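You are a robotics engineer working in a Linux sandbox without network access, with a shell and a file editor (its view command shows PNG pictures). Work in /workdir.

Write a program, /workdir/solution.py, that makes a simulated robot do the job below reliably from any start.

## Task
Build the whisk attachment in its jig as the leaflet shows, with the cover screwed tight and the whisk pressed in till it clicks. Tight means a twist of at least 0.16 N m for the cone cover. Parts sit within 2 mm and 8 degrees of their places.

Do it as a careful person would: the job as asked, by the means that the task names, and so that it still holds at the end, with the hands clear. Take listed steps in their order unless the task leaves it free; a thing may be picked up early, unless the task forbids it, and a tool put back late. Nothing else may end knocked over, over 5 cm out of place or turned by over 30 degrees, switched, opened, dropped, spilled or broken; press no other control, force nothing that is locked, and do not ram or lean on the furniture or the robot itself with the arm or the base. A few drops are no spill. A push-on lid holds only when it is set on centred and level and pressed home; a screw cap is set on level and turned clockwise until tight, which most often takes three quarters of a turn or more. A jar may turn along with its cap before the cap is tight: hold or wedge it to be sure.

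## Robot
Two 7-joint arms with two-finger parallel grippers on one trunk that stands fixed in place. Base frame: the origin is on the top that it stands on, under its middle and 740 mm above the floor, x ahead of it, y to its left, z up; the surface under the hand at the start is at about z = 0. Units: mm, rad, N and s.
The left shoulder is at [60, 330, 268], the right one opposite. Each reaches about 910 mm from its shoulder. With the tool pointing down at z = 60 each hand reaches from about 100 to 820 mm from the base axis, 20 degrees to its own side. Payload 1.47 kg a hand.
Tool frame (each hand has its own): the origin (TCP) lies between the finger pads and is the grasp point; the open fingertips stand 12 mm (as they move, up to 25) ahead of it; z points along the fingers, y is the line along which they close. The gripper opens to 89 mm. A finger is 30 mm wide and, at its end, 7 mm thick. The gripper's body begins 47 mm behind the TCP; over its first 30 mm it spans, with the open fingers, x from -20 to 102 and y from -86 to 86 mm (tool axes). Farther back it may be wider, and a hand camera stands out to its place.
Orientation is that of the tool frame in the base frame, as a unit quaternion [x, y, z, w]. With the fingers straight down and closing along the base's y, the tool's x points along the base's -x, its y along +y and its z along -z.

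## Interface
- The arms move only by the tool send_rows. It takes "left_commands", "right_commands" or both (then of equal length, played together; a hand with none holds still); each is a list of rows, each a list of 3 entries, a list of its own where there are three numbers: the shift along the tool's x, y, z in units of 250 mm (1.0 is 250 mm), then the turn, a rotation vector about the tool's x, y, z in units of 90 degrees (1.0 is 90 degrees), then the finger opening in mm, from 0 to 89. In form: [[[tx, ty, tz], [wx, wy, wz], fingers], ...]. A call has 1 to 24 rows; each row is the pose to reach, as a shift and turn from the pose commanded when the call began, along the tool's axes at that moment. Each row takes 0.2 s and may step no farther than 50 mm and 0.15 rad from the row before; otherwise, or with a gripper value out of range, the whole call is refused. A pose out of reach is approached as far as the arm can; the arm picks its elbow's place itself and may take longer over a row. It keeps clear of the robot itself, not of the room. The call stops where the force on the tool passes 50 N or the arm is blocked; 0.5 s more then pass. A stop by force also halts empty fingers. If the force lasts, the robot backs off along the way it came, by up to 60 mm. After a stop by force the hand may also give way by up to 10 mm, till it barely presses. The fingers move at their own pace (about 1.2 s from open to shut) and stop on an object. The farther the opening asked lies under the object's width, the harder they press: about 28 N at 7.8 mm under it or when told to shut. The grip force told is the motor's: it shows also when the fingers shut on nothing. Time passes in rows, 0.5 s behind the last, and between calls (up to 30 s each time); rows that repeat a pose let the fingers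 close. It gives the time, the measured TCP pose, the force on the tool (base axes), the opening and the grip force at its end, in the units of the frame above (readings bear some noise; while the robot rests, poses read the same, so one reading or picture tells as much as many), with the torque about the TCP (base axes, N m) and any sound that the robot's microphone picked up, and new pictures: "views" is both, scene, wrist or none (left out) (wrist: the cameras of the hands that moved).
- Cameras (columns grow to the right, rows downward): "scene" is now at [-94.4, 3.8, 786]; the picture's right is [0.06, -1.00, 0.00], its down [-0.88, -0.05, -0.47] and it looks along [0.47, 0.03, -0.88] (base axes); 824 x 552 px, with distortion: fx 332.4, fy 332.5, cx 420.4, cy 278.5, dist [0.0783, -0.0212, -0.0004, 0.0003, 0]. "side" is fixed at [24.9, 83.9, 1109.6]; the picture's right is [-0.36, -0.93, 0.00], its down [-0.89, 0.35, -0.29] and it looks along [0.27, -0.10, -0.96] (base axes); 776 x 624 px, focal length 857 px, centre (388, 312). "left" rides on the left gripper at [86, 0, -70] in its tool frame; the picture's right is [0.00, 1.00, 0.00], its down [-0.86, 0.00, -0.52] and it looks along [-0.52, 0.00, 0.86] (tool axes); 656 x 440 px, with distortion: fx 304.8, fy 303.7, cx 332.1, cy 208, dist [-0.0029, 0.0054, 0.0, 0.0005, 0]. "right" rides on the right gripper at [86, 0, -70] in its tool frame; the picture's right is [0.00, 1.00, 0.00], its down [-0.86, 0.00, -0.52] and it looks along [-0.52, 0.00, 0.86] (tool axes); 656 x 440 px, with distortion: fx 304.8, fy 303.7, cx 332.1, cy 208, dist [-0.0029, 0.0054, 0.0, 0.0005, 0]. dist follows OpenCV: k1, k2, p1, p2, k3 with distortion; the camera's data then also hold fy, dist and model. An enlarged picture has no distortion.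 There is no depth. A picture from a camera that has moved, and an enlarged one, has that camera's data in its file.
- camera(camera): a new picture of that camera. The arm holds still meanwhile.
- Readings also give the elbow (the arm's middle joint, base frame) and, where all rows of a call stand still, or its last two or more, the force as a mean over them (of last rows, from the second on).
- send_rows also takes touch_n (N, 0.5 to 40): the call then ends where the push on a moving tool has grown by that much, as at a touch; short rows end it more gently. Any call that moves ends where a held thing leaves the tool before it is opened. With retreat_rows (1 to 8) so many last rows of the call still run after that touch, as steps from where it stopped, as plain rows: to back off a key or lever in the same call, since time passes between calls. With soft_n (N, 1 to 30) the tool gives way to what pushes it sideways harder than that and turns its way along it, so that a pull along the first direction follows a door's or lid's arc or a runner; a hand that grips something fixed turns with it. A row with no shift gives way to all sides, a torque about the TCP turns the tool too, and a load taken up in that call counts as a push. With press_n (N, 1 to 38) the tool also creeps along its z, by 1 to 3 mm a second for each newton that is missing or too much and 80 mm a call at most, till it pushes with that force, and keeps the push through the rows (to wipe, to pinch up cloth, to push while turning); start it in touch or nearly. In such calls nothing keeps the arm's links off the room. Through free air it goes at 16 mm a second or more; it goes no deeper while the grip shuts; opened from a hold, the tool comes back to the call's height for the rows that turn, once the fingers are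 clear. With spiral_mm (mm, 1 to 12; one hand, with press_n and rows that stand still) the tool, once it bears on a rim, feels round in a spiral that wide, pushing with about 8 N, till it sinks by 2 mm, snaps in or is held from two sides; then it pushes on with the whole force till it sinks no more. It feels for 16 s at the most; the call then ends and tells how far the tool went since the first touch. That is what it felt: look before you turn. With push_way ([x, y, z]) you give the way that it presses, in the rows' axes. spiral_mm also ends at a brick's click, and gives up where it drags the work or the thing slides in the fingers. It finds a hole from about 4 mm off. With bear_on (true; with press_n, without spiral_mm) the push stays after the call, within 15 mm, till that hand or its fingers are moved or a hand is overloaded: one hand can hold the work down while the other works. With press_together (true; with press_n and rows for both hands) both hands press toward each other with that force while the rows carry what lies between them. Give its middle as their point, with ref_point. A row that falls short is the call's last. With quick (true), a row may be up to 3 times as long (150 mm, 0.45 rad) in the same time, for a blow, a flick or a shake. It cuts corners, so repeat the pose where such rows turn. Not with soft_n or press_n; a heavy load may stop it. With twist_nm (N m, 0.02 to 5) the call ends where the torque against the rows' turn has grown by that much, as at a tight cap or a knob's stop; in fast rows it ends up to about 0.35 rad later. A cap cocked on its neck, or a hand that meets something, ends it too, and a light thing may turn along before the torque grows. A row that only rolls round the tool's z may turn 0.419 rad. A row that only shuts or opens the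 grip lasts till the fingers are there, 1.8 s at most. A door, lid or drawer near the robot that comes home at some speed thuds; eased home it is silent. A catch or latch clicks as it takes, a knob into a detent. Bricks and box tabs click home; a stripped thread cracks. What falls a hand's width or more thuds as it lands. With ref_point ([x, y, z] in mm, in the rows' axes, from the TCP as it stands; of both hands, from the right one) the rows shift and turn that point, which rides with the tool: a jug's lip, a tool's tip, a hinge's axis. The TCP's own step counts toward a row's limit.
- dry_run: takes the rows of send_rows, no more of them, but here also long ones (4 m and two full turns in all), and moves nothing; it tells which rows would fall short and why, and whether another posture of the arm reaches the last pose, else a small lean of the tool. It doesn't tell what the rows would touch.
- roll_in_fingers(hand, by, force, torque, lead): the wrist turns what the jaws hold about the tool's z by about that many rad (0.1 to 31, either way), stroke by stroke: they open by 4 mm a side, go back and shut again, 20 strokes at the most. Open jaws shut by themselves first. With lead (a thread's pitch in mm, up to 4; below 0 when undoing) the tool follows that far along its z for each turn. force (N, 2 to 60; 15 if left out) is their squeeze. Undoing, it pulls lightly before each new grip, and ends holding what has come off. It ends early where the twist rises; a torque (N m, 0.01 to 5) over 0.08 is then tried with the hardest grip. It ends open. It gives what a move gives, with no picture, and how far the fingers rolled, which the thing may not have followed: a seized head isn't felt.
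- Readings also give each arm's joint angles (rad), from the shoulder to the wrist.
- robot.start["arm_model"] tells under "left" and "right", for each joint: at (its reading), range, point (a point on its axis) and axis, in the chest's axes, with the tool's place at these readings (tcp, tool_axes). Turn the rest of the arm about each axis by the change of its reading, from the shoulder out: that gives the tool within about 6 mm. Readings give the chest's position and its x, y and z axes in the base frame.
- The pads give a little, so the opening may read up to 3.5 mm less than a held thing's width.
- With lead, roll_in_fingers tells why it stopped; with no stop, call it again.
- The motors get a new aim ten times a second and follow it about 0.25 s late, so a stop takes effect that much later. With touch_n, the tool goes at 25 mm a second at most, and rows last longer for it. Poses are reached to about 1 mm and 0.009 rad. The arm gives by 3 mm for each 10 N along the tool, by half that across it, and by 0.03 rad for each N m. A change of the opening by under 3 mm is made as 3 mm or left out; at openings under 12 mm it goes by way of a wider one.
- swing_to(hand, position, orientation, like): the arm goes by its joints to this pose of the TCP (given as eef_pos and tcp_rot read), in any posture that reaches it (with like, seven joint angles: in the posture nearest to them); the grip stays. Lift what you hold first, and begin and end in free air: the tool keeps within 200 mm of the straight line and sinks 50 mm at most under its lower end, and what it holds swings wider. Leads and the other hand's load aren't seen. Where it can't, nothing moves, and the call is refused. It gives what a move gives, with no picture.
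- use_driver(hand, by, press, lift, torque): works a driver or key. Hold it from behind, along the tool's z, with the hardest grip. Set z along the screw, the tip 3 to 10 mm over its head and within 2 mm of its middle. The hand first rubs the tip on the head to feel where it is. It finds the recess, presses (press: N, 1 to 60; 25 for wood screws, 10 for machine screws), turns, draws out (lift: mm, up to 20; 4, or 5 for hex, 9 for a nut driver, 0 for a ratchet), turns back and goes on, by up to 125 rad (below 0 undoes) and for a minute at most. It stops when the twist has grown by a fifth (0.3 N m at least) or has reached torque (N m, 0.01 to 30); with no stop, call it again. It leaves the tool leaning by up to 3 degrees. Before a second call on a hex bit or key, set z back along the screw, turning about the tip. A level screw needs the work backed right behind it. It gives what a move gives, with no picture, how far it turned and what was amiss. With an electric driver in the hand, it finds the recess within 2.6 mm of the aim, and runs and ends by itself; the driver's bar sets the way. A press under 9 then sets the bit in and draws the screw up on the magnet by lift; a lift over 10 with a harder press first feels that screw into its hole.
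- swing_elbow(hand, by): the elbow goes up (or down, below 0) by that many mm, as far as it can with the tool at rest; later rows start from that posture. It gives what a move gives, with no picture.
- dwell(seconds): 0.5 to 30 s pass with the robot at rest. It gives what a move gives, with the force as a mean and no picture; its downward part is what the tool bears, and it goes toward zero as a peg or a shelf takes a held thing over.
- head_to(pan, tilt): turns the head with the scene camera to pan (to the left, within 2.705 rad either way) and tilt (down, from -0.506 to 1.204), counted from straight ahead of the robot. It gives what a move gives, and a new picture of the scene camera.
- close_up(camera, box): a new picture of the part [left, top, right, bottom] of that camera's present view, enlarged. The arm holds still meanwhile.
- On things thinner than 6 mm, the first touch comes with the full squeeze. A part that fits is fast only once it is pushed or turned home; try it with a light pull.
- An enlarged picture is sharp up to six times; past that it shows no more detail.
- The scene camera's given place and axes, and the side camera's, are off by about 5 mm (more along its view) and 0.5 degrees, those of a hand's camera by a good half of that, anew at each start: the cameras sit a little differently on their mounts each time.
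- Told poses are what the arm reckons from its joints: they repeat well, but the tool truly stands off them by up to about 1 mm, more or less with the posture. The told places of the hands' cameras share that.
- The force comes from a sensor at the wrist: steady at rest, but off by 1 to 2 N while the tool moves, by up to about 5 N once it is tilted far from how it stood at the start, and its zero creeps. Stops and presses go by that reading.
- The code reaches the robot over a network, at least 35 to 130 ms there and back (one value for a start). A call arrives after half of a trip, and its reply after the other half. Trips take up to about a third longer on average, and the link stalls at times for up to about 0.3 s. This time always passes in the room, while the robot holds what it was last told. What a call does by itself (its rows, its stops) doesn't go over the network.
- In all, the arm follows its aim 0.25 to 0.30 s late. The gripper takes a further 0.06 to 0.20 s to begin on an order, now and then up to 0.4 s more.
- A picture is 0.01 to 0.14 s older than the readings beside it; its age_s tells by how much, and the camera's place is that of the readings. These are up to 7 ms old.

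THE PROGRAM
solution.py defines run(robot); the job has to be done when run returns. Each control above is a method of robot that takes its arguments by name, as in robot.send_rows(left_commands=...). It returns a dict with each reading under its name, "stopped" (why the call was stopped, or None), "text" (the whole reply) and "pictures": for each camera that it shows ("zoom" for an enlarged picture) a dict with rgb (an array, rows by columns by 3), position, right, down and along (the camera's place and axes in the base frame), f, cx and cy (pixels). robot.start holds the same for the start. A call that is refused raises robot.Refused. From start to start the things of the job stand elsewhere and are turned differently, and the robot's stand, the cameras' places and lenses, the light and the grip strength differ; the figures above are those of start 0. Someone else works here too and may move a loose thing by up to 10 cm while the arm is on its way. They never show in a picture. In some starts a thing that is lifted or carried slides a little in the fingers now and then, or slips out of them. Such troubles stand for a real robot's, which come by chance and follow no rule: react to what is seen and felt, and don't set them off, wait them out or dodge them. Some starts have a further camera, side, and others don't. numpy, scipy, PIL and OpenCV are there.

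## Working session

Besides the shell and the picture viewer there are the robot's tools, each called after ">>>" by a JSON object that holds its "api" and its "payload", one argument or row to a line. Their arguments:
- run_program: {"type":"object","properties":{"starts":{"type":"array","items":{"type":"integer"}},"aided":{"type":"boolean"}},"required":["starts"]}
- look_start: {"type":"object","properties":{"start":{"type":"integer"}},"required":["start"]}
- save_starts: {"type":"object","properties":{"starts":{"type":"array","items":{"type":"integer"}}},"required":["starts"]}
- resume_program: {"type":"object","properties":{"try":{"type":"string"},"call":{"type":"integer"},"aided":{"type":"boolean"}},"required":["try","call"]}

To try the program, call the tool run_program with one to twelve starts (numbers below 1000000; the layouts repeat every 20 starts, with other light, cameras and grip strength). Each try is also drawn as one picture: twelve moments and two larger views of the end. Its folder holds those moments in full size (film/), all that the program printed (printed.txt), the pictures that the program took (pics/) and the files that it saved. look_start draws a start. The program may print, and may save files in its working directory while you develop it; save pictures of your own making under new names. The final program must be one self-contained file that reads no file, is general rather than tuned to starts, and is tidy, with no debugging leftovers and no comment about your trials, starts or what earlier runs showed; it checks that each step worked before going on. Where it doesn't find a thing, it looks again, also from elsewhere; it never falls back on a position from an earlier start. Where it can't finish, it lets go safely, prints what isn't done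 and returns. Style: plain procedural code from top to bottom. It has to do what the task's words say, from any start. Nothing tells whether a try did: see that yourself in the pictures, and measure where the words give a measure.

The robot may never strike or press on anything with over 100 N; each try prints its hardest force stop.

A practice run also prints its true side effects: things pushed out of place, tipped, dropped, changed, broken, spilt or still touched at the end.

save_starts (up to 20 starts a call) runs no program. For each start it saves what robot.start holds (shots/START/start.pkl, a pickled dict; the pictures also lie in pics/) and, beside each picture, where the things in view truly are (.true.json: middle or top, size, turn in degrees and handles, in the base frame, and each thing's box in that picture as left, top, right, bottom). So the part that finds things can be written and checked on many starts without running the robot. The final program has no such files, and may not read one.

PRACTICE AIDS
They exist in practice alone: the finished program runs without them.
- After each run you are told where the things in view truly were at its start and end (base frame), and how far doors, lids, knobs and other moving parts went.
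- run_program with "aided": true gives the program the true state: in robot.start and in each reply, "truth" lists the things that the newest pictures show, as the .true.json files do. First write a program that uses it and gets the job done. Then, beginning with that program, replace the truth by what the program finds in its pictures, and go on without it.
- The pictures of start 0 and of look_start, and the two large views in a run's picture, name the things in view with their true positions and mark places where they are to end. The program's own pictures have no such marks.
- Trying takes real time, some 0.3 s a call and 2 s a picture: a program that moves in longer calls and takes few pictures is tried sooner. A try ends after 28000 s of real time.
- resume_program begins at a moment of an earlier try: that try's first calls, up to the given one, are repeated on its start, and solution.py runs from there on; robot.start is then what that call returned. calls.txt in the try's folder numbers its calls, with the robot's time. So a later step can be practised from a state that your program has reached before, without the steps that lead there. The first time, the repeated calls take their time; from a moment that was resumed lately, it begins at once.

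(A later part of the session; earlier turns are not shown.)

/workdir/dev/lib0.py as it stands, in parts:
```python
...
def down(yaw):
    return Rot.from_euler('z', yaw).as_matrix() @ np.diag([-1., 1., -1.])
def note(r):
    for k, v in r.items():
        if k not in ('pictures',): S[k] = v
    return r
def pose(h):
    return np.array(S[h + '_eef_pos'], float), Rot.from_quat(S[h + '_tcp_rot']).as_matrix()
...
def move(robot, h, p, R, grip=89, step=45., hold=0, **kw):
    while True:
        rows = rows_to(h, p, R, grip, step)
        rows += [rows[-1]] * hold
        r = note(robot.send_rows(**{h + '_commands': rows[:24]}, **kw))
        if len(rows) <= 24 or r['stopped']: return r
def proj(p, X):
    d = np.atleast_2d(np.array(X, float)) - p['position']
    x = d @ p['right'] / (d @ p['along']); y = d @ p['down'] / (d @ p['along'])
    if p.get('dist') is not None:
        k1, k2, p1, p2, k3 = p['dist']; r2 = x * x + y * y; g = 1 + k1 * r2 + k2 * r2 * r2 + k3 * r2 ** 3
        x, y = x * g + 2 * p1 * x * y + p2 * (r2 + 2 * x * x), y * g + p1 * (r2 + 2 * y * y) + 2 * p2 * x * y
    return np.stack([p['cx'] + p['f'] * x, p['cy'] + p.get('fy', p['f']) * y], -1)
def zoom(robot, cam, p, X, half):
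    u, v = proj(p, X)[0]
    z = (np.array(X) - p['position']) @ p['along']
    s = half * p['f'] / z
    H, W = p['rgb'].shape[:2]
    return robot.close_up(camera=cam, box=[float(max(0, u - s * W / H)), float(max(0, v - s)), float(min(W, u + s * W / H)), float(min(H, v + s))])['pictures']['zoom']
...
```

View /workdir/tmp/a.png

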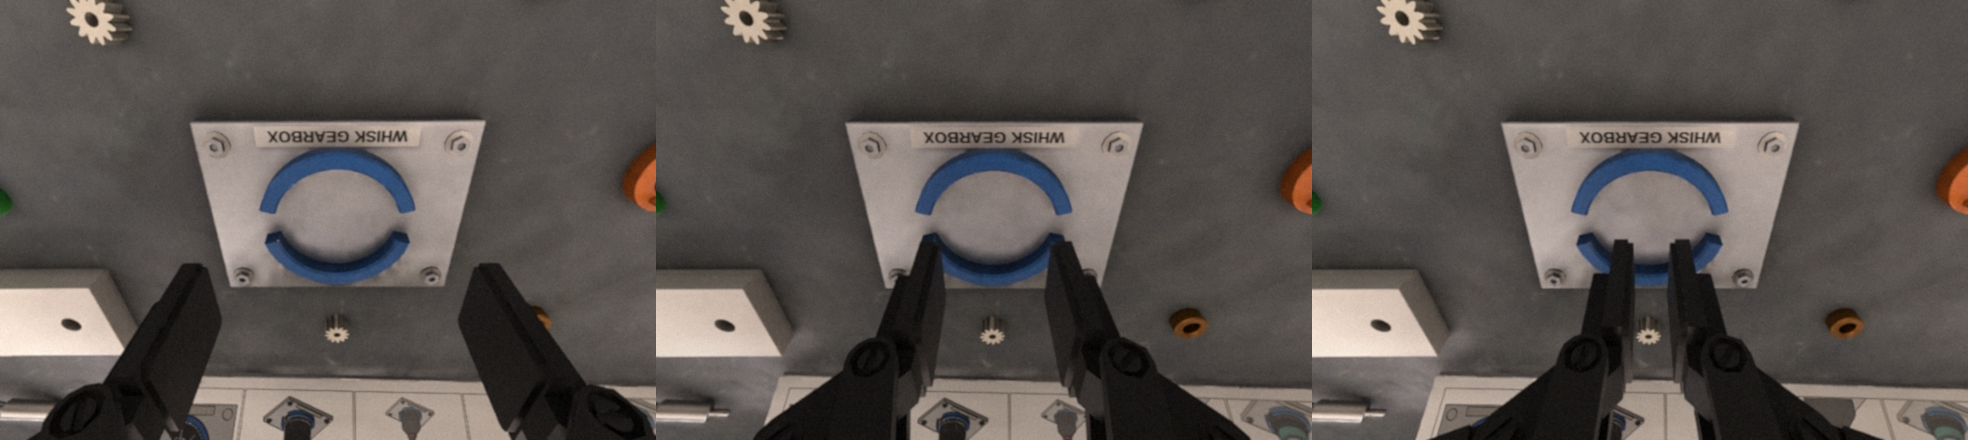

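```bash
cd /workdir; cat > dev/geo.py <<'E'
import pickle, sys, numpy as np, cv2
sys.path.insert(0,'/workdir/dev')
from lib0 import *
def rect(p,c,z,half,res):
    n=int(2*half/res); g=(np.arange(n)-(n-1)/2)*res
    X,Y=np.meshgrid(-g,-g,indexing='ij')
    P=np.stack([X+c[0],Y+c[1],np.full_like(X,z)],-1).reshape(-1,3)
    uv=proj(p,P).reshape(n,n,2).astype(np.float32)
    return cv2.remap(p['rgb'],uv[...,0],uv[...,1],cv2.INTER_CUBIC)
if __name__=='__main__':
    P=pickle.load(open('runs/007_start0/P.pkl','rb'))
    for s,p,z in P[:6]:
        R=Rot.from_quat(s['right_tcp_rot']).as_matrix()
        print(np.round(R.T@(p['position']-s['right_eef_pos']),2),np.round(R.T@p['along'],4),np.round(R.T@p['right'],4),'| zoom',np.round(z['position']-p['position'],2),np.round(z['along']-p['along'],4),z['f'],z['cx'],z['cy'],z.get('fy'))
    ims=[rect(z,(380,-50),16,70,0.25)[:,:,::-1] for s,p,z in P[:6]]
    cv2.imwrite('tmp/a.png',np.vstack([np.hstack(ims[:3]),np.hstack(ims[3:])]))
E
python3 dev/geo.py
```

```text
[ 85.76   0.56 -70.97] [-5.185e-01  4.000e-04  8.551e-01] [2.3e-03 1.0e+00 9.0e-04] | zoom [-0.1  0.   0. ] [0.0001 0.0001 0.0001] 562.8 330.1 344.3 None
[ 85.37  -0.58 -71.  ] [-0.5167 -0.001   0.8562] [3.0e-04 1.0e+00 1.4e-03] | zoom [-0.1  0.  -0.1] [-0.0001 -0.0001  0.    ] 564.7 328.4 344.4 None
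[ 85.7   -0.76 -71.24] [-5.158e-01 -6.000e-04  8.568e-01] [0.0019 1.     0.0018] | zoom [-0.2  0.   0. ] [-0.0001 -0.0008 -0.0004] 570.7 324.4 328.3 None
[ 86.31   1.18 -70.94] [-0.5186 -0.0009  0.855 ] [2.0000e-04 1.0001e+00 1.1000e-03] | zoom [-0.1  0.   0. ] [0.0002 0.0001 0.    ] 564.8 331.8 340.4 None
[ 85.4    0.51 -71.2 ] [-5.182e-01  1.000e-04  8.552e-01] [0.0021 1.     0.0011] | zoom [0. 0. 0.] [ 0.     -0.0001  0.    ] 818.7 330.4 382.2 None
[ 85.54   0.53 -71.33] [-5.178e-01  1.000e-04  8.556e-01] [1.e-03 1.e+00 4.e-04] | zoom [0. 0. 0.] [0.0001 0.0001 0.0001] 406.5 329.0 311.4 None
```

View /workdir/tmp/a.png

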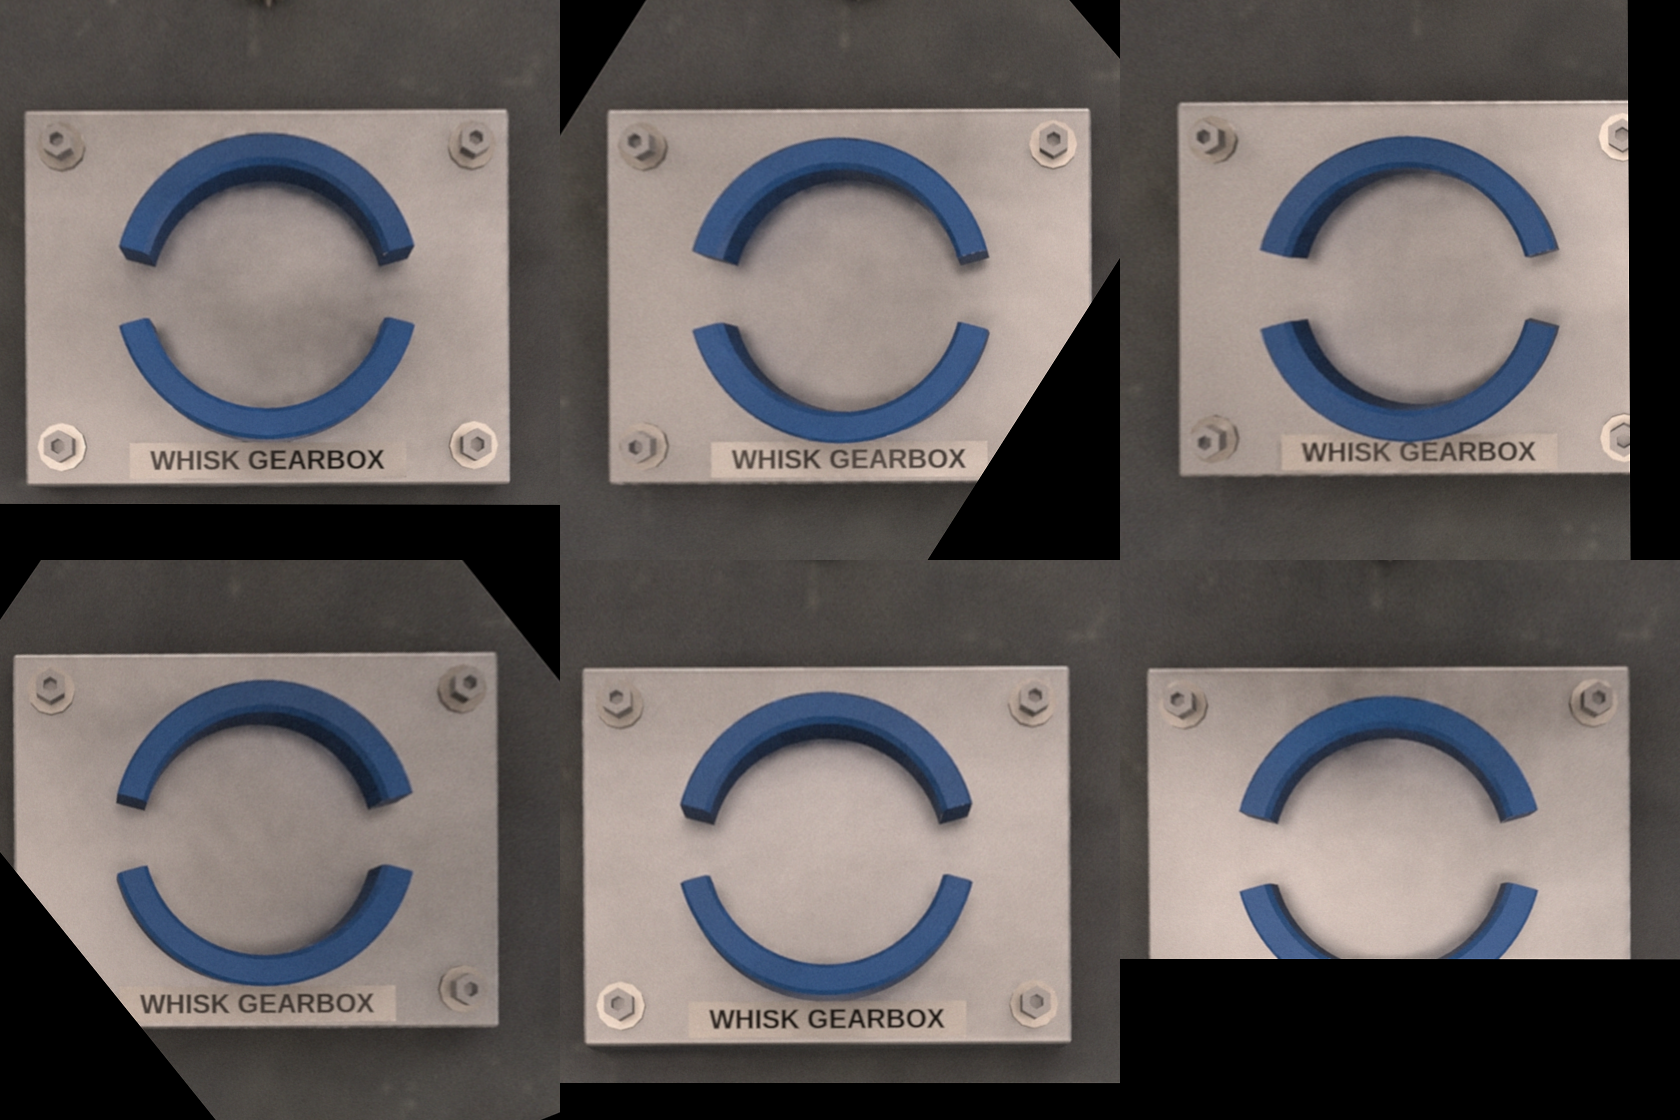

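```bash
cd /workdir; cat > dev/vis0.py <<'E'
import pickle, sys, numpy as np, cv2
from scipy.spatial.transform import Rotation as Rot
from scipy.optimize import least_squares
sys.path.insert(0,'/workdir/dev')
from lib0 import proj, down
def prep(p,s=1.0):
    if 'img' not in p: p['img']=cv2.GaussianBlur(np.sqrt(p['rgb'].astype(np.float32)+4)*16,(0,0),s)
    return p['img']
def edges(p,P,T,reach):
    uv=proj(p,P); t=proj(p,P+0.05*T)-uv; t/=np.linalg.norm(t,axis=1,keepdims=True)+1e-9
    n=np.stack([-t[:,1],t[:,0]],1)
    s=np.arange(-np.ceil(reach)-1,np.ceil(reach)+1.01,0.5)
    img=prep(p)
    prof=0
    for k in(-1.5,0,1.5):
        q=(uv[:,None]+s[None,:,None]*n[:,None]+k*t[:,None]).astype(np.float32)
        prof=prof+cv2.remap(img,q[...,0]-0.5,q[...,1]-0.5,cv2.INTER_LINEAR,borderMode=cv2.BORDER_REPLICATE)/3
    g=np.linalg.norm(prof[:,2:]-prof[:,:-2],axis=2); s=s[1:-1]
    pk=(g[:,1:-1]>=g[:,2:])&(g[:,1:-1]>=g[:,:-2])
    sc=np.sqrt(g[:,1:-1])*pk*np.exp(-(s[1:-1]/reach)**2)
    i=sc.argmax(1)+1; r=np.arange(len(P))
    a,b,c=g[r,i-1],g[r,i],g[r,i+1]
    d=s[i]+0.25*(a-c)/np.minimum(a-2*b+c,-1e-6)
    H,W=img.shape[:2]
    ok=(uv[:,0]>3)&(uv[:,0]<W-3)&(uv[:,1]>3)&(uv[:,1]<H-3)&(sc.max(1)>0)
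    w=np.clip((b-2)/8,0,1)*ok
    return uv+np.clip(d,-reach,reach)[:,None]*n,n,w
def circle(r,z,a):
    return np.stack([r*np.cos(a),r*np.sin(a),np.full_like(a,z)],1),np.stack([-np.sin(a),np.cos(a),0*a],1)
def line(a,b,n):
    a,b=np.array(a,float),np.array(b,float)
    return a+np.linspace(0,1,n)[:,None]*(b-a),np.tile((b-a)/np.linalg.norm(b-a),(n,1))
def corrected(p,d):
    C=np.stack([p['right'],p['down'],p['along']],1); u,_,v=np.linalg.svd(C); C=u@v
    C2=C@Rot.from_rotvec(d[3:]).as_matrix()
    q=dict(p); q.update(position=p['position']+C@d[:3],right=C2[:,0],down=C2[:,1],along=C2[:,2]); return q
def draw(p,P,w=None,scale=1):
    im=cv2.resize(p['rgb'][:,:,::-1],None,fx=scale,fy=scale).copy()
    for k,(u,v) in enumerate(proj(p,P)):
        if abs(u)<5000 and abs(v)<5000: cv2.circle(im,(int((u*scale-0.5)*8),int((v*scale-0.5)*8)),8,(0,255,0) if w is None or w[k]>0.3 else (0,0,255),-1,cv2.LINE_AA,3)
    return im
E
cat > dev/cal0.py <<'E'
from vis0 import *
D=pickle.load(open('runs/007_start0/P.pkl','rb'))[:6]
def jig(g,eye):
    ro,ri,zt,zp,hx,hy,ch=g
    a=np.radians(np.r_[np.arange(-70,71,3.),np.arange(110,251,3.)])
    out=[]
    rad=np.stack([np.cos(a),np.sin(a)],1)
    fo=rad@eye[:2]>ro; fi=rad@eye[:2]<ri
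    out+=[circle(ro,zt,a[~fo]),circle(ro,zp,a[fo]),circle(ri,zp,a[fi]),circle(ri,zt-ch,a[~fi])]
    for A,B in (((hx,-hy),(hx,hy)),((-hx,-hy),(-hx,hy)),((-hx,hy),(hx,hy)),((-hx,-hy),(hx,-hy))):
        out.append(line((*A,zp),(*B,zp),30))
    return np.vstack([o[0] for o in out]),np.vstack([o[1] for o in out])
def tcpcam(s,z):
    R=Rot.from_quat(s['right_tcp_rot']).as_matrix()
    q=dict(z); Rc=np.stack([z['right'],z['down'],z['along']],1)
    q['position']=np.array(s['right_eef_pos'])+R@[86,0,-70]; return q
g0=np.array([38,29.5,16,8,47,60,1.2])
for mode in('cam','tcp'):
    pics=[z if mode=='cam' else tcpcam(s,z) for s,p,z in D]
    for p in pics: prep(p)
    x=np.r_[np.zeros(6),378,-50,0,g0]
    def world(x,P): return P@Rot.from_euler('z',x[8]).as_matrix().T+[x[6],x[7],0]
    for reach in (30,20,12,8,5,3,2,2):
        M=[]
        for p in pics:
            q=corrected(p,x[:6]); eye=q['position']-[x[6],x[7],0]
            P,T=jig(x[9:],eye); M.append((eye,)+edges(q,world(x,P),T,reach))
        g_=x[9:].copy()
        def res(y):
            o=[]
            for p,(eye,e,n,w) in zip(pics,M):
                P,T=jig(y[9:],eye)
                if len(P)!=len(e): P=np.resize(P,(len(e),3))
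                o.append(w*((proj(corrected(p,y[:6]),world(y,P))-e)*n).sum(1))
            return np.r_[np.concatenate(o),y[:3]/3,y[3:6]/0.006,(y[9:]-g0)*(20 if reach>6 else 0.5)]
        r=least_squares(res,x,loss='cauchy',f_scale=reach/4,x_scale=np.r_[1,1,1,.01,.01,.01,1,1,.01,np.ones(7)],max_nfev=8); x=r.x
    print(mode,np.round(x,3),'rms',np.sqrt(np.mean(r.fun[:-13]**2)))
    for p in pics:
        q=corrected(p,x[:6]); eye=q['position']-[x[6],x[7],0]; P,T=jig(x[9:],eye); Pw=world(x,P); d=np.zeros(3)
        for reach in (4,2,2):
            e,n,w=edges(q,Pw+d,T,reach)
            r=least_squares(lambda d:w*((proj(q,Pw+d)-e)*n).sum(1),d,loss='cauchy',f_scale=0.5); d=r.x
        print('   ',np.round(d,2),np.round(np.median(abs(r.fun)),2))
    cv2.imwrite('tmp/a.png',draw(q,Pw+d,w,2))
E
PYTHONPATH=dev python3 dev/cal0.py
```

```text
Traceback (most recent call last):
  File "/workdir/dev/cal0.py", line 1, in <module>
    from vis0 import *
  File "/workdir/dev/vis0.py", line 1, in <module>
    import pickle, sys, numpy as np, cv2
ModuleNotFoundError: No module named 'cv2'
```

```bash
cd /workdir; echo $PYTHONPATH; python3 dev/cal0.py
```

```text
cam [-2.30100e+00 -1.23000e+01  2.88460e+01  3.00000e-03 -6.00000e-03
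  6.00000e-03  3.80902e+02 -4.98310e+01 -3.00000e-03  3.68650e+01
  2.93960e+01 -9.63800e+00 -1.76520e+01  4.74500e+01  6.14610e+01
  1.36000e-01] rms 0.4819953986524963
    [-0.15  0.12 -0.04] 0.13
    [ 0.19  0.03 -0.2 ] 0.22
    [-0.08  0.07 -0.34] 0.19
    [-0.01 -0.06  0.  ] 0.17
    [-0.02  0.    0.13] 0.11
    [-0.05  0.04  0.21] 0.08
tcp [-2.57800e+00  1.37180e+01 -1.53340e+01  2.00000e-03 -4.00000e-03
  8.00000e-03  3.80107e+02 -5.02140e+01 -4.00000e-03  3.69500e+01
  2.94280e+01  4.03010e+01  3.24050e+01  4.75200e+01  6.15350e+01
  3.92000e-01] rms 0.4984311067771577
    [0.07 0.1  0.08] 0.14
    [-0.    0.1  -0.02] 0.18
    [-0.03 -0.11 -0.47] 0.18
    [-0.17 -0.08  0.17] 0.21
    [-0.01 -0.01 -0.  ] 0.12
    [-0.03 -0.02 -0.02] 0.08
```

```bash
cd /workdir; sed -i 's/(y\[9:\]-g0)\*(20 if reach>6 else 0.5)\]/(y[9:]-g0)*(20 if reach>6 else 0.5)*np.array([1,1,1,0,1,1,1]),]/; s/ro,ri,zt,zp,hx,hy,ch=g/ro,ri,zt,zp,hx,hy,ch=g; zp=8/' dev/cal0.py; sed -i '1a np.set_printoptions(suppress=True,linewidth=200)' dev/cal0.py; python3 dev/cal0.py
```

```text
cam [  -2.533    1.18     6.701    0.004   -0.005    0.008  380.864  -49.738   -0.005   36.929   29.456   16.035 -395.114   47.5     61.551   -0.02 ] rms 0.5053511320515023
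    [-0.13  0.11 -0.06] 0.13
    [ 0.22  0.05 -0.25] 0.22
    [-0.13  0.05 -0.38] 0.18
    [-0.02 -0.02 -0.02] 0.21
    [ 0.04 -0.01  0.  ] 0.13
    [ 0.04 -0.    0.25] 0.06
tcp [     -2.347       0.96        5.751       0.001      -0.005       0.005     380.136     -50.314      -0.002      36.894      29.381      15.895 1047683.703      47.453      61.444       0.42 ] rms 0.5059754425798905
    [0.09 0.13 0.1 ] 0.13
    [-0.    0.11  0.03] 0.2
    [ 0.02 -0.05 -0.46] 0.19
    [-0.14 -0.13  0.19] 0.16
    [-0.07  0.01  0.13] 0.13
    [-0.08  0.   -0.06] 0.09
```

View /workdir/tmp/a.png

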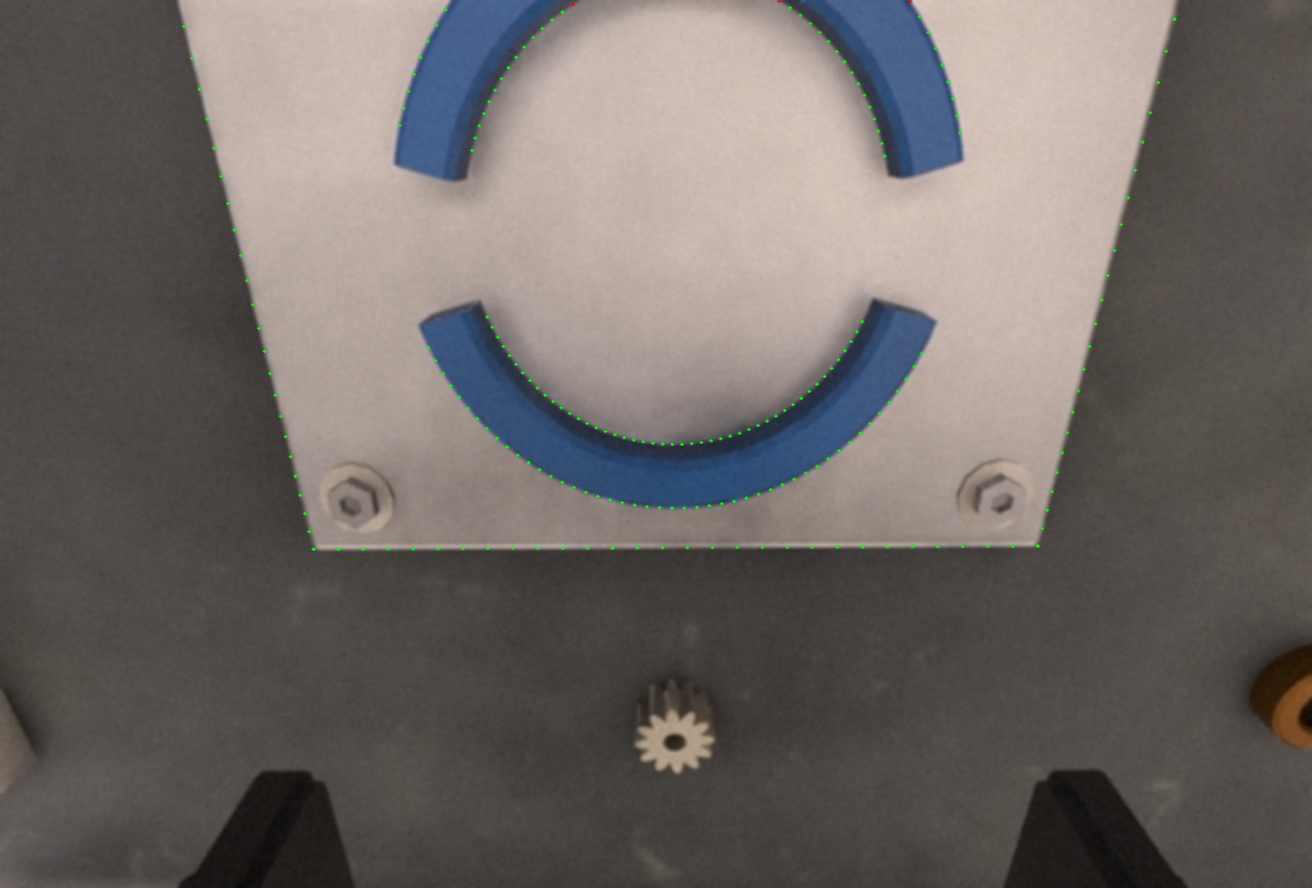

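```bash
cd /workdir; cat > dev/e4.py <<'E'
def run(robot):
    note(robot.start)
    T=[dict(name=t['name'],c=np.array(t['centre']),size=t['size'],yaw=t['yaw']) for t in robot.start['truth']]
    J=np.array([380,-50,8.])
    move(robot,'left',[360,420,320],down(0))
    P={}
    for h in ('right','left'):
        if h=='left': move(robot,'right',[360,-420,320],down(0))
        sg=1 if h=='right' else -1
        for k,(yaw,off,z) in enumerate(((0,30,90),(sg*0.8,30,90),(sg*1.5,30,90),(-sg*0.8,30,90),(0,10,160))):
            R=down(yaw)
            r=move(robot,h,J-R[:,0]*off+[0,0,z],R,hold=3,views='wrist')
            P[h,'jig',k]=(dict(S),zoom(robot,h,r['pictures'][h],J,70))
        r=move(robot,h,J+[0,0,40],down(0),grip=13,hold=6)
        r=note(robot.send_rows(**{h+'_commands':[[[0,0,(8+i*.7)/250],[0,0,0],13] for i in range(1,24)]},touch_n=3)); print(h,'plate',r[h+'_eef_pos'],r[h+'_wrist_force'])
        move(robot,h,J+[0,0,60],down(0),grip=13); move(robot,h,J+[-75,0,60],down(0),grip=13);move(robot,h,J+[-75,0,30],down(0),grip=13)
        r=note(robot.send_rows(**{h+'_commands':[[[0,0,(8+i*.7)/250],[0,0,0],13] for i in range(1,24)]},touch_n=3)); print(h,'table',r[h+'_eef_pos'],r[h+'_wrist_force'])
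        move(robot,h,J+[-75,0,90],down(0))
        for i,t in enumerate(T):
            if t['name'] in('leaflet','whisk holder') or i in(5,6): continue
            if (t['c'][1]>60) != (h=='left'): continue
            c=t['c']
            for k,(yaw,off) in enumerate(((0,-10),(sg*1.4,20))):
                R=down(yaw)
                dz=50 if t['name'] not in('balloon whisk',) else 90
                move(robot,h,np.r_[pose(h)[0][:2],110],pose(h)[1])
                r=move(robot,h,np.array([c[0],c[1],max(75,c[2]*2+dz)])-R[:,0]*off,R,hold=3,views='wrist')
                half={'balloon whisk':85,'cone cover':45,'gearbox cup':40,'output spindle':32,'ring gear':28}.get(t['name'],22)
                P[h,t['name'],k]=(dict(S),zoom(robot,h,r['pictures'][h],c,half),t)
    pickle.dump(P,open('P.pkl','wb'))
E
cat dev/lib0.py dev/e4.py > solution.py
```

```text
(no output)
```

>>> {"api": "run_program", "payload": {
  "starts": [0],
  "aided": true
}}

```text
start 0: the program ran to its end; ended at 151 s after 108 calls; force stops 0; side effects: none; picture: runs/008_start0/film.png
truly, at the start (base frame, mm): gearbox cup middle [160.0, -28.0, 12.0], turned -45.0 degrees; wide bush middle [462.0, 75.0, 4.0], turned -163.0 degrees; sun pinion middle [327.0, -235.0, 15.0], turned -82.0 degrees; planet carrier middle [359.0, 106.0, 11.0], turned -119.0 degrees; planet gear middle [468.0, -50.0, 5.0], turned -40.0 degrees; planet gear middle [296.0, -136.0, 5.0], turned 113.0 degrees; planet gear middle [281.0, 22.0, 5.0], turned 93.0 degrees; ring gear middle [319.0, 199.0, 9.0], turned -178.0 degrees; output spindle middle [414.0, -417.0, 20.0], turned -125.0 degrees; spacer middle [372.0, -224.0, 4.0], turned 25.0 degrees; spindle bearing middle [235.0, -124.0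, 4.0], turned -3.0 degrees; cone cover middle [225.0, 302.0, 26.0], turned -8.0 degrees; splash seal middle [335.0, 258.0, 4.0], turned -2.0 degrees; balloon whisk middle [539.0, -338.0, 16.0], turned 64.0 degrees; whisk holder middle [450.0, -250.0, 8.0], turned -90.0 degrees; leaflet middle [626.0, -1.0, 133.0], turned -92.0 degrees
truly, at the end (base frame, mm): gearbox cup middle [111.0, 6.0, 12.0], turned -45.0 degrees; wide bush middle [462.0, 75.0, 4.0], turned -163.0 degrees; sun pinion middle [327.0, -235.0, 15.0], turned -82.0 degrees; planet carrier middle [359.0, 106.0, 11.0], turned -119.0 degrees; planet gear middle [468.0, -50.0, 5.0], turned -40.0 degrees; planet gear middle [296.0, -136.0, 5.0], turned 113.0 degrees; planet gear middle [281.0, 22.0, 5.0], turned 93.0 degrees; ring gear middle [319.0, 199.0, 9.0], turned -178.0 degrees; output spindle middle [414.0, -417.0, 20.0], turned -125.0 degrees; spacer middle [372.0, -224.0, 4.0], turned 25.0 degrees; spindle bearing middle [235.0, -124.0, 4.0], turned -3.0 degrees; cone cover middle [225.0, 302.0, 26.0], turned -8.0 degrees; splash seal middle [335.0, 258.0, 4.0], turned -2.0 degrees; balloon whisk middle [539.0, -338.0, 16.0], turned 64.0 degrees; whisk holder middle [450.0, -250.0, 8.0], turned -90.0 degrees; leaflet middle [626.0, -1.0, 133.0], turned -92.0 degrees
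right plate [380.1, -49.4, 33.3] [0.1, 0.0, 0.5]
right table [305.2, -49.7, 25.1] [-0.3, -0.1, 0.5]
left plate [379.6, -50.2, 33.7] [-0.4, -0.4, 0.7]
left table [304.5, -51.2, 25.7] [-0.6, 0.0, 0.5]
```

```bash
cd /workdir; cat > dev/cal1.py <<'E'
from vis0 import *
np.set_printoptions(suppress=True,linewidth=200,precision=3)
def jig(eye):
    ro,ri,zt,zp,hx,hy,ch=36.9,29.4,16,8,47.45,61.45,0.4
    a=np.radians(np.r_[np.arange(-70,71,3.),np.arange(110,251,3.)])
    rad=np.stack([np.cos(a),np.sin(a)],1)
    fo=rad@eye[:2]>ro; fi=rad@eye[:2]<ri
    out=[circle(ro,zt,a[~fo]),circle(ro,zp,a[fo]),circle(ri,zp,a[fi]),circle(ri,zt-ch,a[~fi])]
    for A,B in (((hx,-hy),(hx,hy)),((-hx,-hy),(-hx,hy)),((-hx,hy),(hx,hy)),((-hx,-hy),(hx,-hy))):
        out.append(line((*A,zp),(*B,zp),30))
    return np.vstack([o[0] for o in out]),np.vstack([o[1] for o in out])
def tcpcam(h,s,z):
    R=Rot.from_quat(s[h+'_tcp_rot']).as_matrix()
    q=dict(z); q['position']=np.array(s[h+'_eef_pos'])+R@[86,0,-70]; return q
def calib(pics):
    for p in pics: prep(p)
    x=np.r_[np.zeros(6),380,-50,0]
    def world(x,P): return P@Rot.from_euler('z',x[8]).as_matrix().T+[x[6],x[7],0]
    for reach in (30,20,12,8,5,3,2,2):
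        M=[]
        for p in pics:
            q=corrected(p,x[:6]); P,T=jig(q['position']-[x[6],x[7],0]); M.append((P,)+edges(q,world(x,P),T,reach))
        def res(y):
            return np.r_[np.concatenate([w*((proj(corrected(p,y[:6]),world(y,P))-e)*n).sum(1) for p,(P,e,n,w) in zip(pics,M)]),y[:3]/3,y[3:6]/0.006]
        r=least_squares(res,x,loss='cauchy',f_scale=reach/4,x_scale=np.r_[1,1,1,.01,.01,.01,1,1,.01],max_nfev=8); x=r.x
    print(x,'rms',np.sqrt(np.mean(r.fun[:-6]**2)))
    for p in pics:
        q=corrected(p,x[:6]); P,T=jig(q['position']-[x[6],x[7],0]); Pw=world(x,P); d=np.zeros(3)
        for reach in (4,2,2):
            e,n,w=edges(q,Pw+d,T,reach)
            r=least_squares(lambda d:w*((proj(q,Pw+d)-e)*n).sum(1),d,loss='cauchy',f_scale=0.5); d=r.x
        print('   ',np.round(d,2),np.round(np.median(abs(r.fun)),2))
    return x
if __name__=='__main__':
    D=pickle.load(open('runs/008_start0/P.pkl','rb'))
    V={}
    for h in('right','left'):
        print(h,'cam'); calib([dict(D[h,'jig',k][1]) for k in range(5)])
        print(h,'tcp'); x=calib([tcpcam(h,*D[h,'jig',k]) for k in range(5)])
        for key,v in D.items():
            if key[0]==h and key[1]!='jig': V[key[1],key[2]]=(corrected(tcpcam(h,v[0],v[1]),x[:6]),v[2])
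    pickle.dump(V,open('tmp/V.pkl','wb'))
E
python3 dev/cal1.py
```

```text
right cam
[ -2.296   0.961   6.727   0.003  -0.005   0.007 380.713 -49.793  -0.004] rms 0.38564824203907944
    [ 0.   -0.01  0.15] 0.13
    [ 0.11 -0.01 -0.24] 0.18
    [-0.11  0.1  -0.23] 0.15
    [-0.02  0.05 -0.09] 0.16
    [-0.09 -0.01  0.33] 0.11
right tcp
[ -2.922   1.558   5.637   0.004  -0.     -0.002 380.167 -50.264   0.006] rms 0.4113013780759332
    [-0.02  0.07 -0.26] 0.13
    [0.01 0.07 0.09] 0.2
    [ 0.01  0.02 -0.39] 0.15
    [-0.03 -0.06  0.17] 0.17
    [-0.07 -0.01  0.26] 0.12
left cam
[ -0.816   3.21    0.516  -0.      0.004  -0.    380.933 -51.706   0.007] rms 0.47888457477712515
    [ 0.12  0.06 -0.05] 0.22
    [-0.15 -0.16  0.31] 0.21
    [ 0.03  0.08 -0.24] 0.16
    [-0.09 -0.04  0.04] 0.24
    [-0.04 -0.01  0.13] 0.2
left tcp
[ -0.368   3.483   0.207   0.001   0.      0.001 380.387 -50.391   0.005] rms 0.42614163565641605
    [-0.02 -0.09  0.03] 0.2
    [0.04 0.01 0.17] 0.22
    [-0.05  0.14  0.01] 0.22
    [-0.12  0.07  0.05] 0.3
    [ 0.07 -0.   -0.11] 0.21
```

```bash
cd /workdir; cat > dev/prof.py <<'E'
from vis0 import *
from scipy.ndimage import maximum_filter
np.set_printoptions(suppress=True,linewidth=200,precision=2)
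V=pickle.load(open('tmp/V.pkl','rb'))
def gradmap(p):
    im=prep(p); return cv2.Sobel(im,cv2.CV_32F,1,0)/8,cv2.Sobel(im,cv2.CV_32F,0,1)/8
def score(p,G,c,rs,zs,na=90):
    a=np.linspace(0,2*np.pi,na,endpoint=False)
    out=np.zeros((len(zs),len(rs)))
    for i,z in enumerate(zs):
        P=np.stack([c[0]+rs[:,None]*np.cos(a),c[1]+rs[:,None]*np.sin(a),np.full((len(rs),na),z)],-1)
        uv=proj(p,P.reshape(-1,3)).reshape(len(rs),na,2)
        t=np.roll(uv,-1,1)-np.roll(uv,1,1); t/=np.linalg.norm(t,axis=2,keepdims=True)
        q=(uv-0.5).astype(np.float32)
        gx,gy=[cv2.remap(g,q[...,0],q[...,1],cv2.INTER_LINEAR) for g in G]
        m=np.linalg.norm(gx*t[...,1:2]-gy*t[...,0:1],axis=2); mt=np.linalg.norm(gx*t[...,0:1]+gy*t[...,1:2],axis=2)
        out[i]=np.tanh(np.maximum(m-2*mt-0.5,0)/3).mean(1)
    return out
cup=pickle.load(open('runs/006_start0/P.pkl','rb'))['gearbox_cup0']
ims=[]
for name in sorted({k[0] for k in V}):
    if name=='balloon whisk': continue
    pics=[V[name,k][0] for k in (0,1)]; t=V[name,0][1]; c=t['c'][:2].copy()
    if name=='gearbox cup': pics=[corrected(cup[1],np.array([-2.296,0.961,6.727,0.003,-0.005,0.007]))]
    G=[gradmap(p) for p in pics]
    R=t['size'][1]/2+1; H=t['size'][2]+1
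    rs=np.arange(1.2,R,0.1); zs=np.arange(-1,H,0.1)
    best=(0,)
    for step,n in((0.4,2),(0.13,2)):
        c0=c.copy()
        for dx in range(-n,n+1):
            for dy in range(-n,n+1):
                cc=c0+np.array([dx,dy])*step
                s=sum(score(p,g,cc,rs[::1],np.arange(H*0.3,H,0.15),48) for p,g in zip(pics,G))
                v=np.sort(s[s==maximum_filter(s,5)])[-3:].sum()
                if v>best[0]: best=(v,cc)
        c=best[1]
    s=sum(score(p,g,c,rs,zs) for p,g in zip(pics,G))/len(pics)
    pk=np.argwhere((s==maximum_filter(s,7))&(s>0.17))
    pk=sorted(pk,key=lambda k:-s[tuple(k)])[:16]
    print(name,c,' '.join(f'({rs[j]:.1f},{zs[i]:.1f}):{s[i,j]:.2f}' for i,j in pk))
    for p in pics: ims.append(cv2.resize(cv2.rotate(np.clip(255*(p['rgb'][:,:,::-1]/255.)**0.7,0,255).astype(np.uint8),cv2.ROTATE_180),(480,324)))
E
python3 dev/prof.py
```

```text
cone cover [225.14 301.46] (6.6,52.9):1.00 (29.1,26.3):1.00 (6.4,51.9):0.96 (6.3,51.2):0.95 (13.4,52.9):0.54 (15.4,45.2):0.39 (15.4,45.9):0.39 (14.3,50.2):0.38 (14.4,51.0):0.38 (14.3,52.2):0.36 (5.2,46.4):0.35 (14.5,49.0):0.35 (5.3,47.2):0.34 (5.0,45.8):0.33 (4.9,45.2):0.33 (15.1,49.1):0.32
gearbox cup [160.   -27.73] (6.8,17.3):1.00 (11.0,22.2):0.98 (10.4,21.3):0.98 (10.7,23.0):0.93 (23.7,24.9):0.93 (23.4,22.1):0.91 (25.2,23.9):0.89 (26.2,22.1):0.88 (23.2,24.9):0.87 (24.5,19.1):0.87 (22.8,21.2):0.86 (24.2,23.9):0.86 (25.0,17.2):0.85 (24.1,18.5):0.85 (26.2,19.2):0.85 (25.1,18.4):0.84
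output spindle [ 413.74 -417.53] (2.9,40.0):1.00 (4.1,41.7):0.90 (18.1,8.6):0.89 (4.9,41.6):0.88 (5.9,40.2):0.88 (6.1,9.2):0.56 (4.4,37.8):0.46 (2.1,38.8):0.44 (5.9,27.5):0.40 (19.4,5.6):0.35 (18.2,1.5):0.35 (6.1,34.5):0.34 (5.1,25.9):0.31 (6.1,24.4):0.30 (18.9,3.5):0.30 (5.9,35.9):0.28
planet carrier [359.  106.4] (18.0,8.4):0.68 (10.4,8.4):0.65 (10.1,1.9):0.39 (8.8,5.1):0.37 (9.5,6.3):0.34 (10.9,0.6):0.30 (9.2,4.1):0.29 (18.3,1.2):0.29 (11.4,-0.5):0.27 (8.7,3.9):0.26 (9.3,10.8):0.25 (9.1,11.2):0.25 (18.9,4.1):0.24 (18.8,3.6):0.23 (17.8,-0.1):0.23 (19.0,4.9):0.22
planet gear [468.4  -49.47] (2.3,9.6):0.68 (2.0,10.2):0.61 (2.0,7.9):0.46 (1.7,0.3):0.20 (2.1,-0.6):0.17
ring gear [319.  198.2] (23.7,16.7):0.60 (23.0,17.8):0.46 (24.0,0.1):0.26 (23.8,-1.0):0.25 (24.3,1.2):0.23 (18.5,7.9):0.20 (22.9,13.7):0.20 (22.8,13.2):0.19 (22.7,16.4):0.18 (19.1,9.1):0.18
spacer [ 372.27 -224.4 ] (6.3,7.3):1.00 (9.0,8.0):0.99 (7.0,8.2):0.87 (9.0,-0.0):0.49 (8.2,6.1):0.46 (7.6,5.2):0.44 (6.2,0.9):0.34 (9.9,2.0):0.31 (4.9,3.9):0.29 (5.7,2.2):0.28 (9.1,4.9):0.26 (9.1,3.0):0.25 (9.1,3.4):0.25 (6.5,3.6):0.25 (6.6,2.1):0.21 (3.3,-1.0):0.20
spindle bearing [ 235.13 -124.27] (9.6,8.7):1.00 (7.7,8.5):0.99 (10.4,8.6):0.94 (6.4,7.7):0.87 (10.9,7.8):0.84 (10.8,7.3):0.80 (6.9,8.5):0.78 (10.5,6.4):0.74 (8.8,5.8):0.61 (8.5,5.0):0.56 (8.8,4.5):0.51 (9.8,4.6):0.49 (8.0,4.1):0.48 (6.1,1.4):0.47 (5.6,2.4):0.46 (6.5,0.6):0.43
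splash seal [335.13 258.4 ] (6.3,7.4):1.00 (10.5,6.9):0.99 (6.9,8.5):0.84 (9.3,8.0):0.77 (10.5,1.1):0.64 (10.1,-0.6):0.47 (6.4,0.5):0.45 (6.6,0.1):0.44 (6.1,1.2):0.43 (5.8,1.9):0.42 (11.4,4.0):0.37 (5.6,5.0):0.36 (7.5,4.7):0.34 (5.0,3.8):0.33 (7.8,4.0):0.33 (9.3,3.3):0.31
sun pinion [ 327.13 -234.73] (7.8,19.6):0.36 (7.7,15.4):0.34 (4.9,0.4):0.23 (7.7,29.2):0.23 (2.6,11.4):0.22 (6.5,17.3):0.21 (2.7,10.8):0.20 (7.8,22.2):0.20 (6.1,14.9):0.20 (7.8,22.8):0.19 (1.7,20.6):0.19 (7.8,17.3):0.19 (6.6,16.6):0.19 (7.7,21.3):0.19 (7.8,24.5):0.19 (1.2,9.3):0.18
wide bush [462.13  75.14] (5.3,8.4):0.77 (10.0,8.5):0.76 (9.4,9.7):0.71 (5.8,9.8):0.65 (4.8,9.4):0.44 (10.2,1.7):0.40 (10.0,1.1):0.40 (9.8,0.3):0.37 (10.7,2.9):0.37 (4.0,3.7):0.33 (9.4,-0.6):0.33 (7.8,5.3):0.32 (6.5,5.3):0.30 (10.8,5.7):0.30 (7.3,4.2):0.30 (7.2,3.8):0.30
```

```bash
cd /workdir; cat > dev/show.py <<'E'
from vis0 import *
V=pickle.load(open('tmp/V.pkl','rb'))
cup=pickle.load(open('runs/006_start0/P.pkl','rb'))['gearbox_cup0']
t=V['gearbox cup',0][1]
V['gearbox cup',0]=(corrected(cup[1],np.array([-2.296,0.961,6.727,0.003,-0.005,0.007])),t); V.pop(('gearbox cup',1))
pickle.dump(V,open('tmp/V2.pkl','wb'))
def g(k,gam=0.55): return cv2.resize(cv2.rotate(np.clip(300*(V[k][0]['rgb'][:,:,::-1]/255.)**gam-40,0,255).astype(np.uint8),cv2.ROTATE_180),(918,620),interpolation=cv2.INTER_CUBIC)
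cv2.imwrite('tmp/a.png',np.vstack([np.hstack([g(('gearbox cup',0)),g(('cone cover',0))]),np.hstack([g(('sun pinion',0),0.7),g(('balloon whisk',1),0.9)])]))
E
python3 dev/show.py
```

```text
(no output)
```

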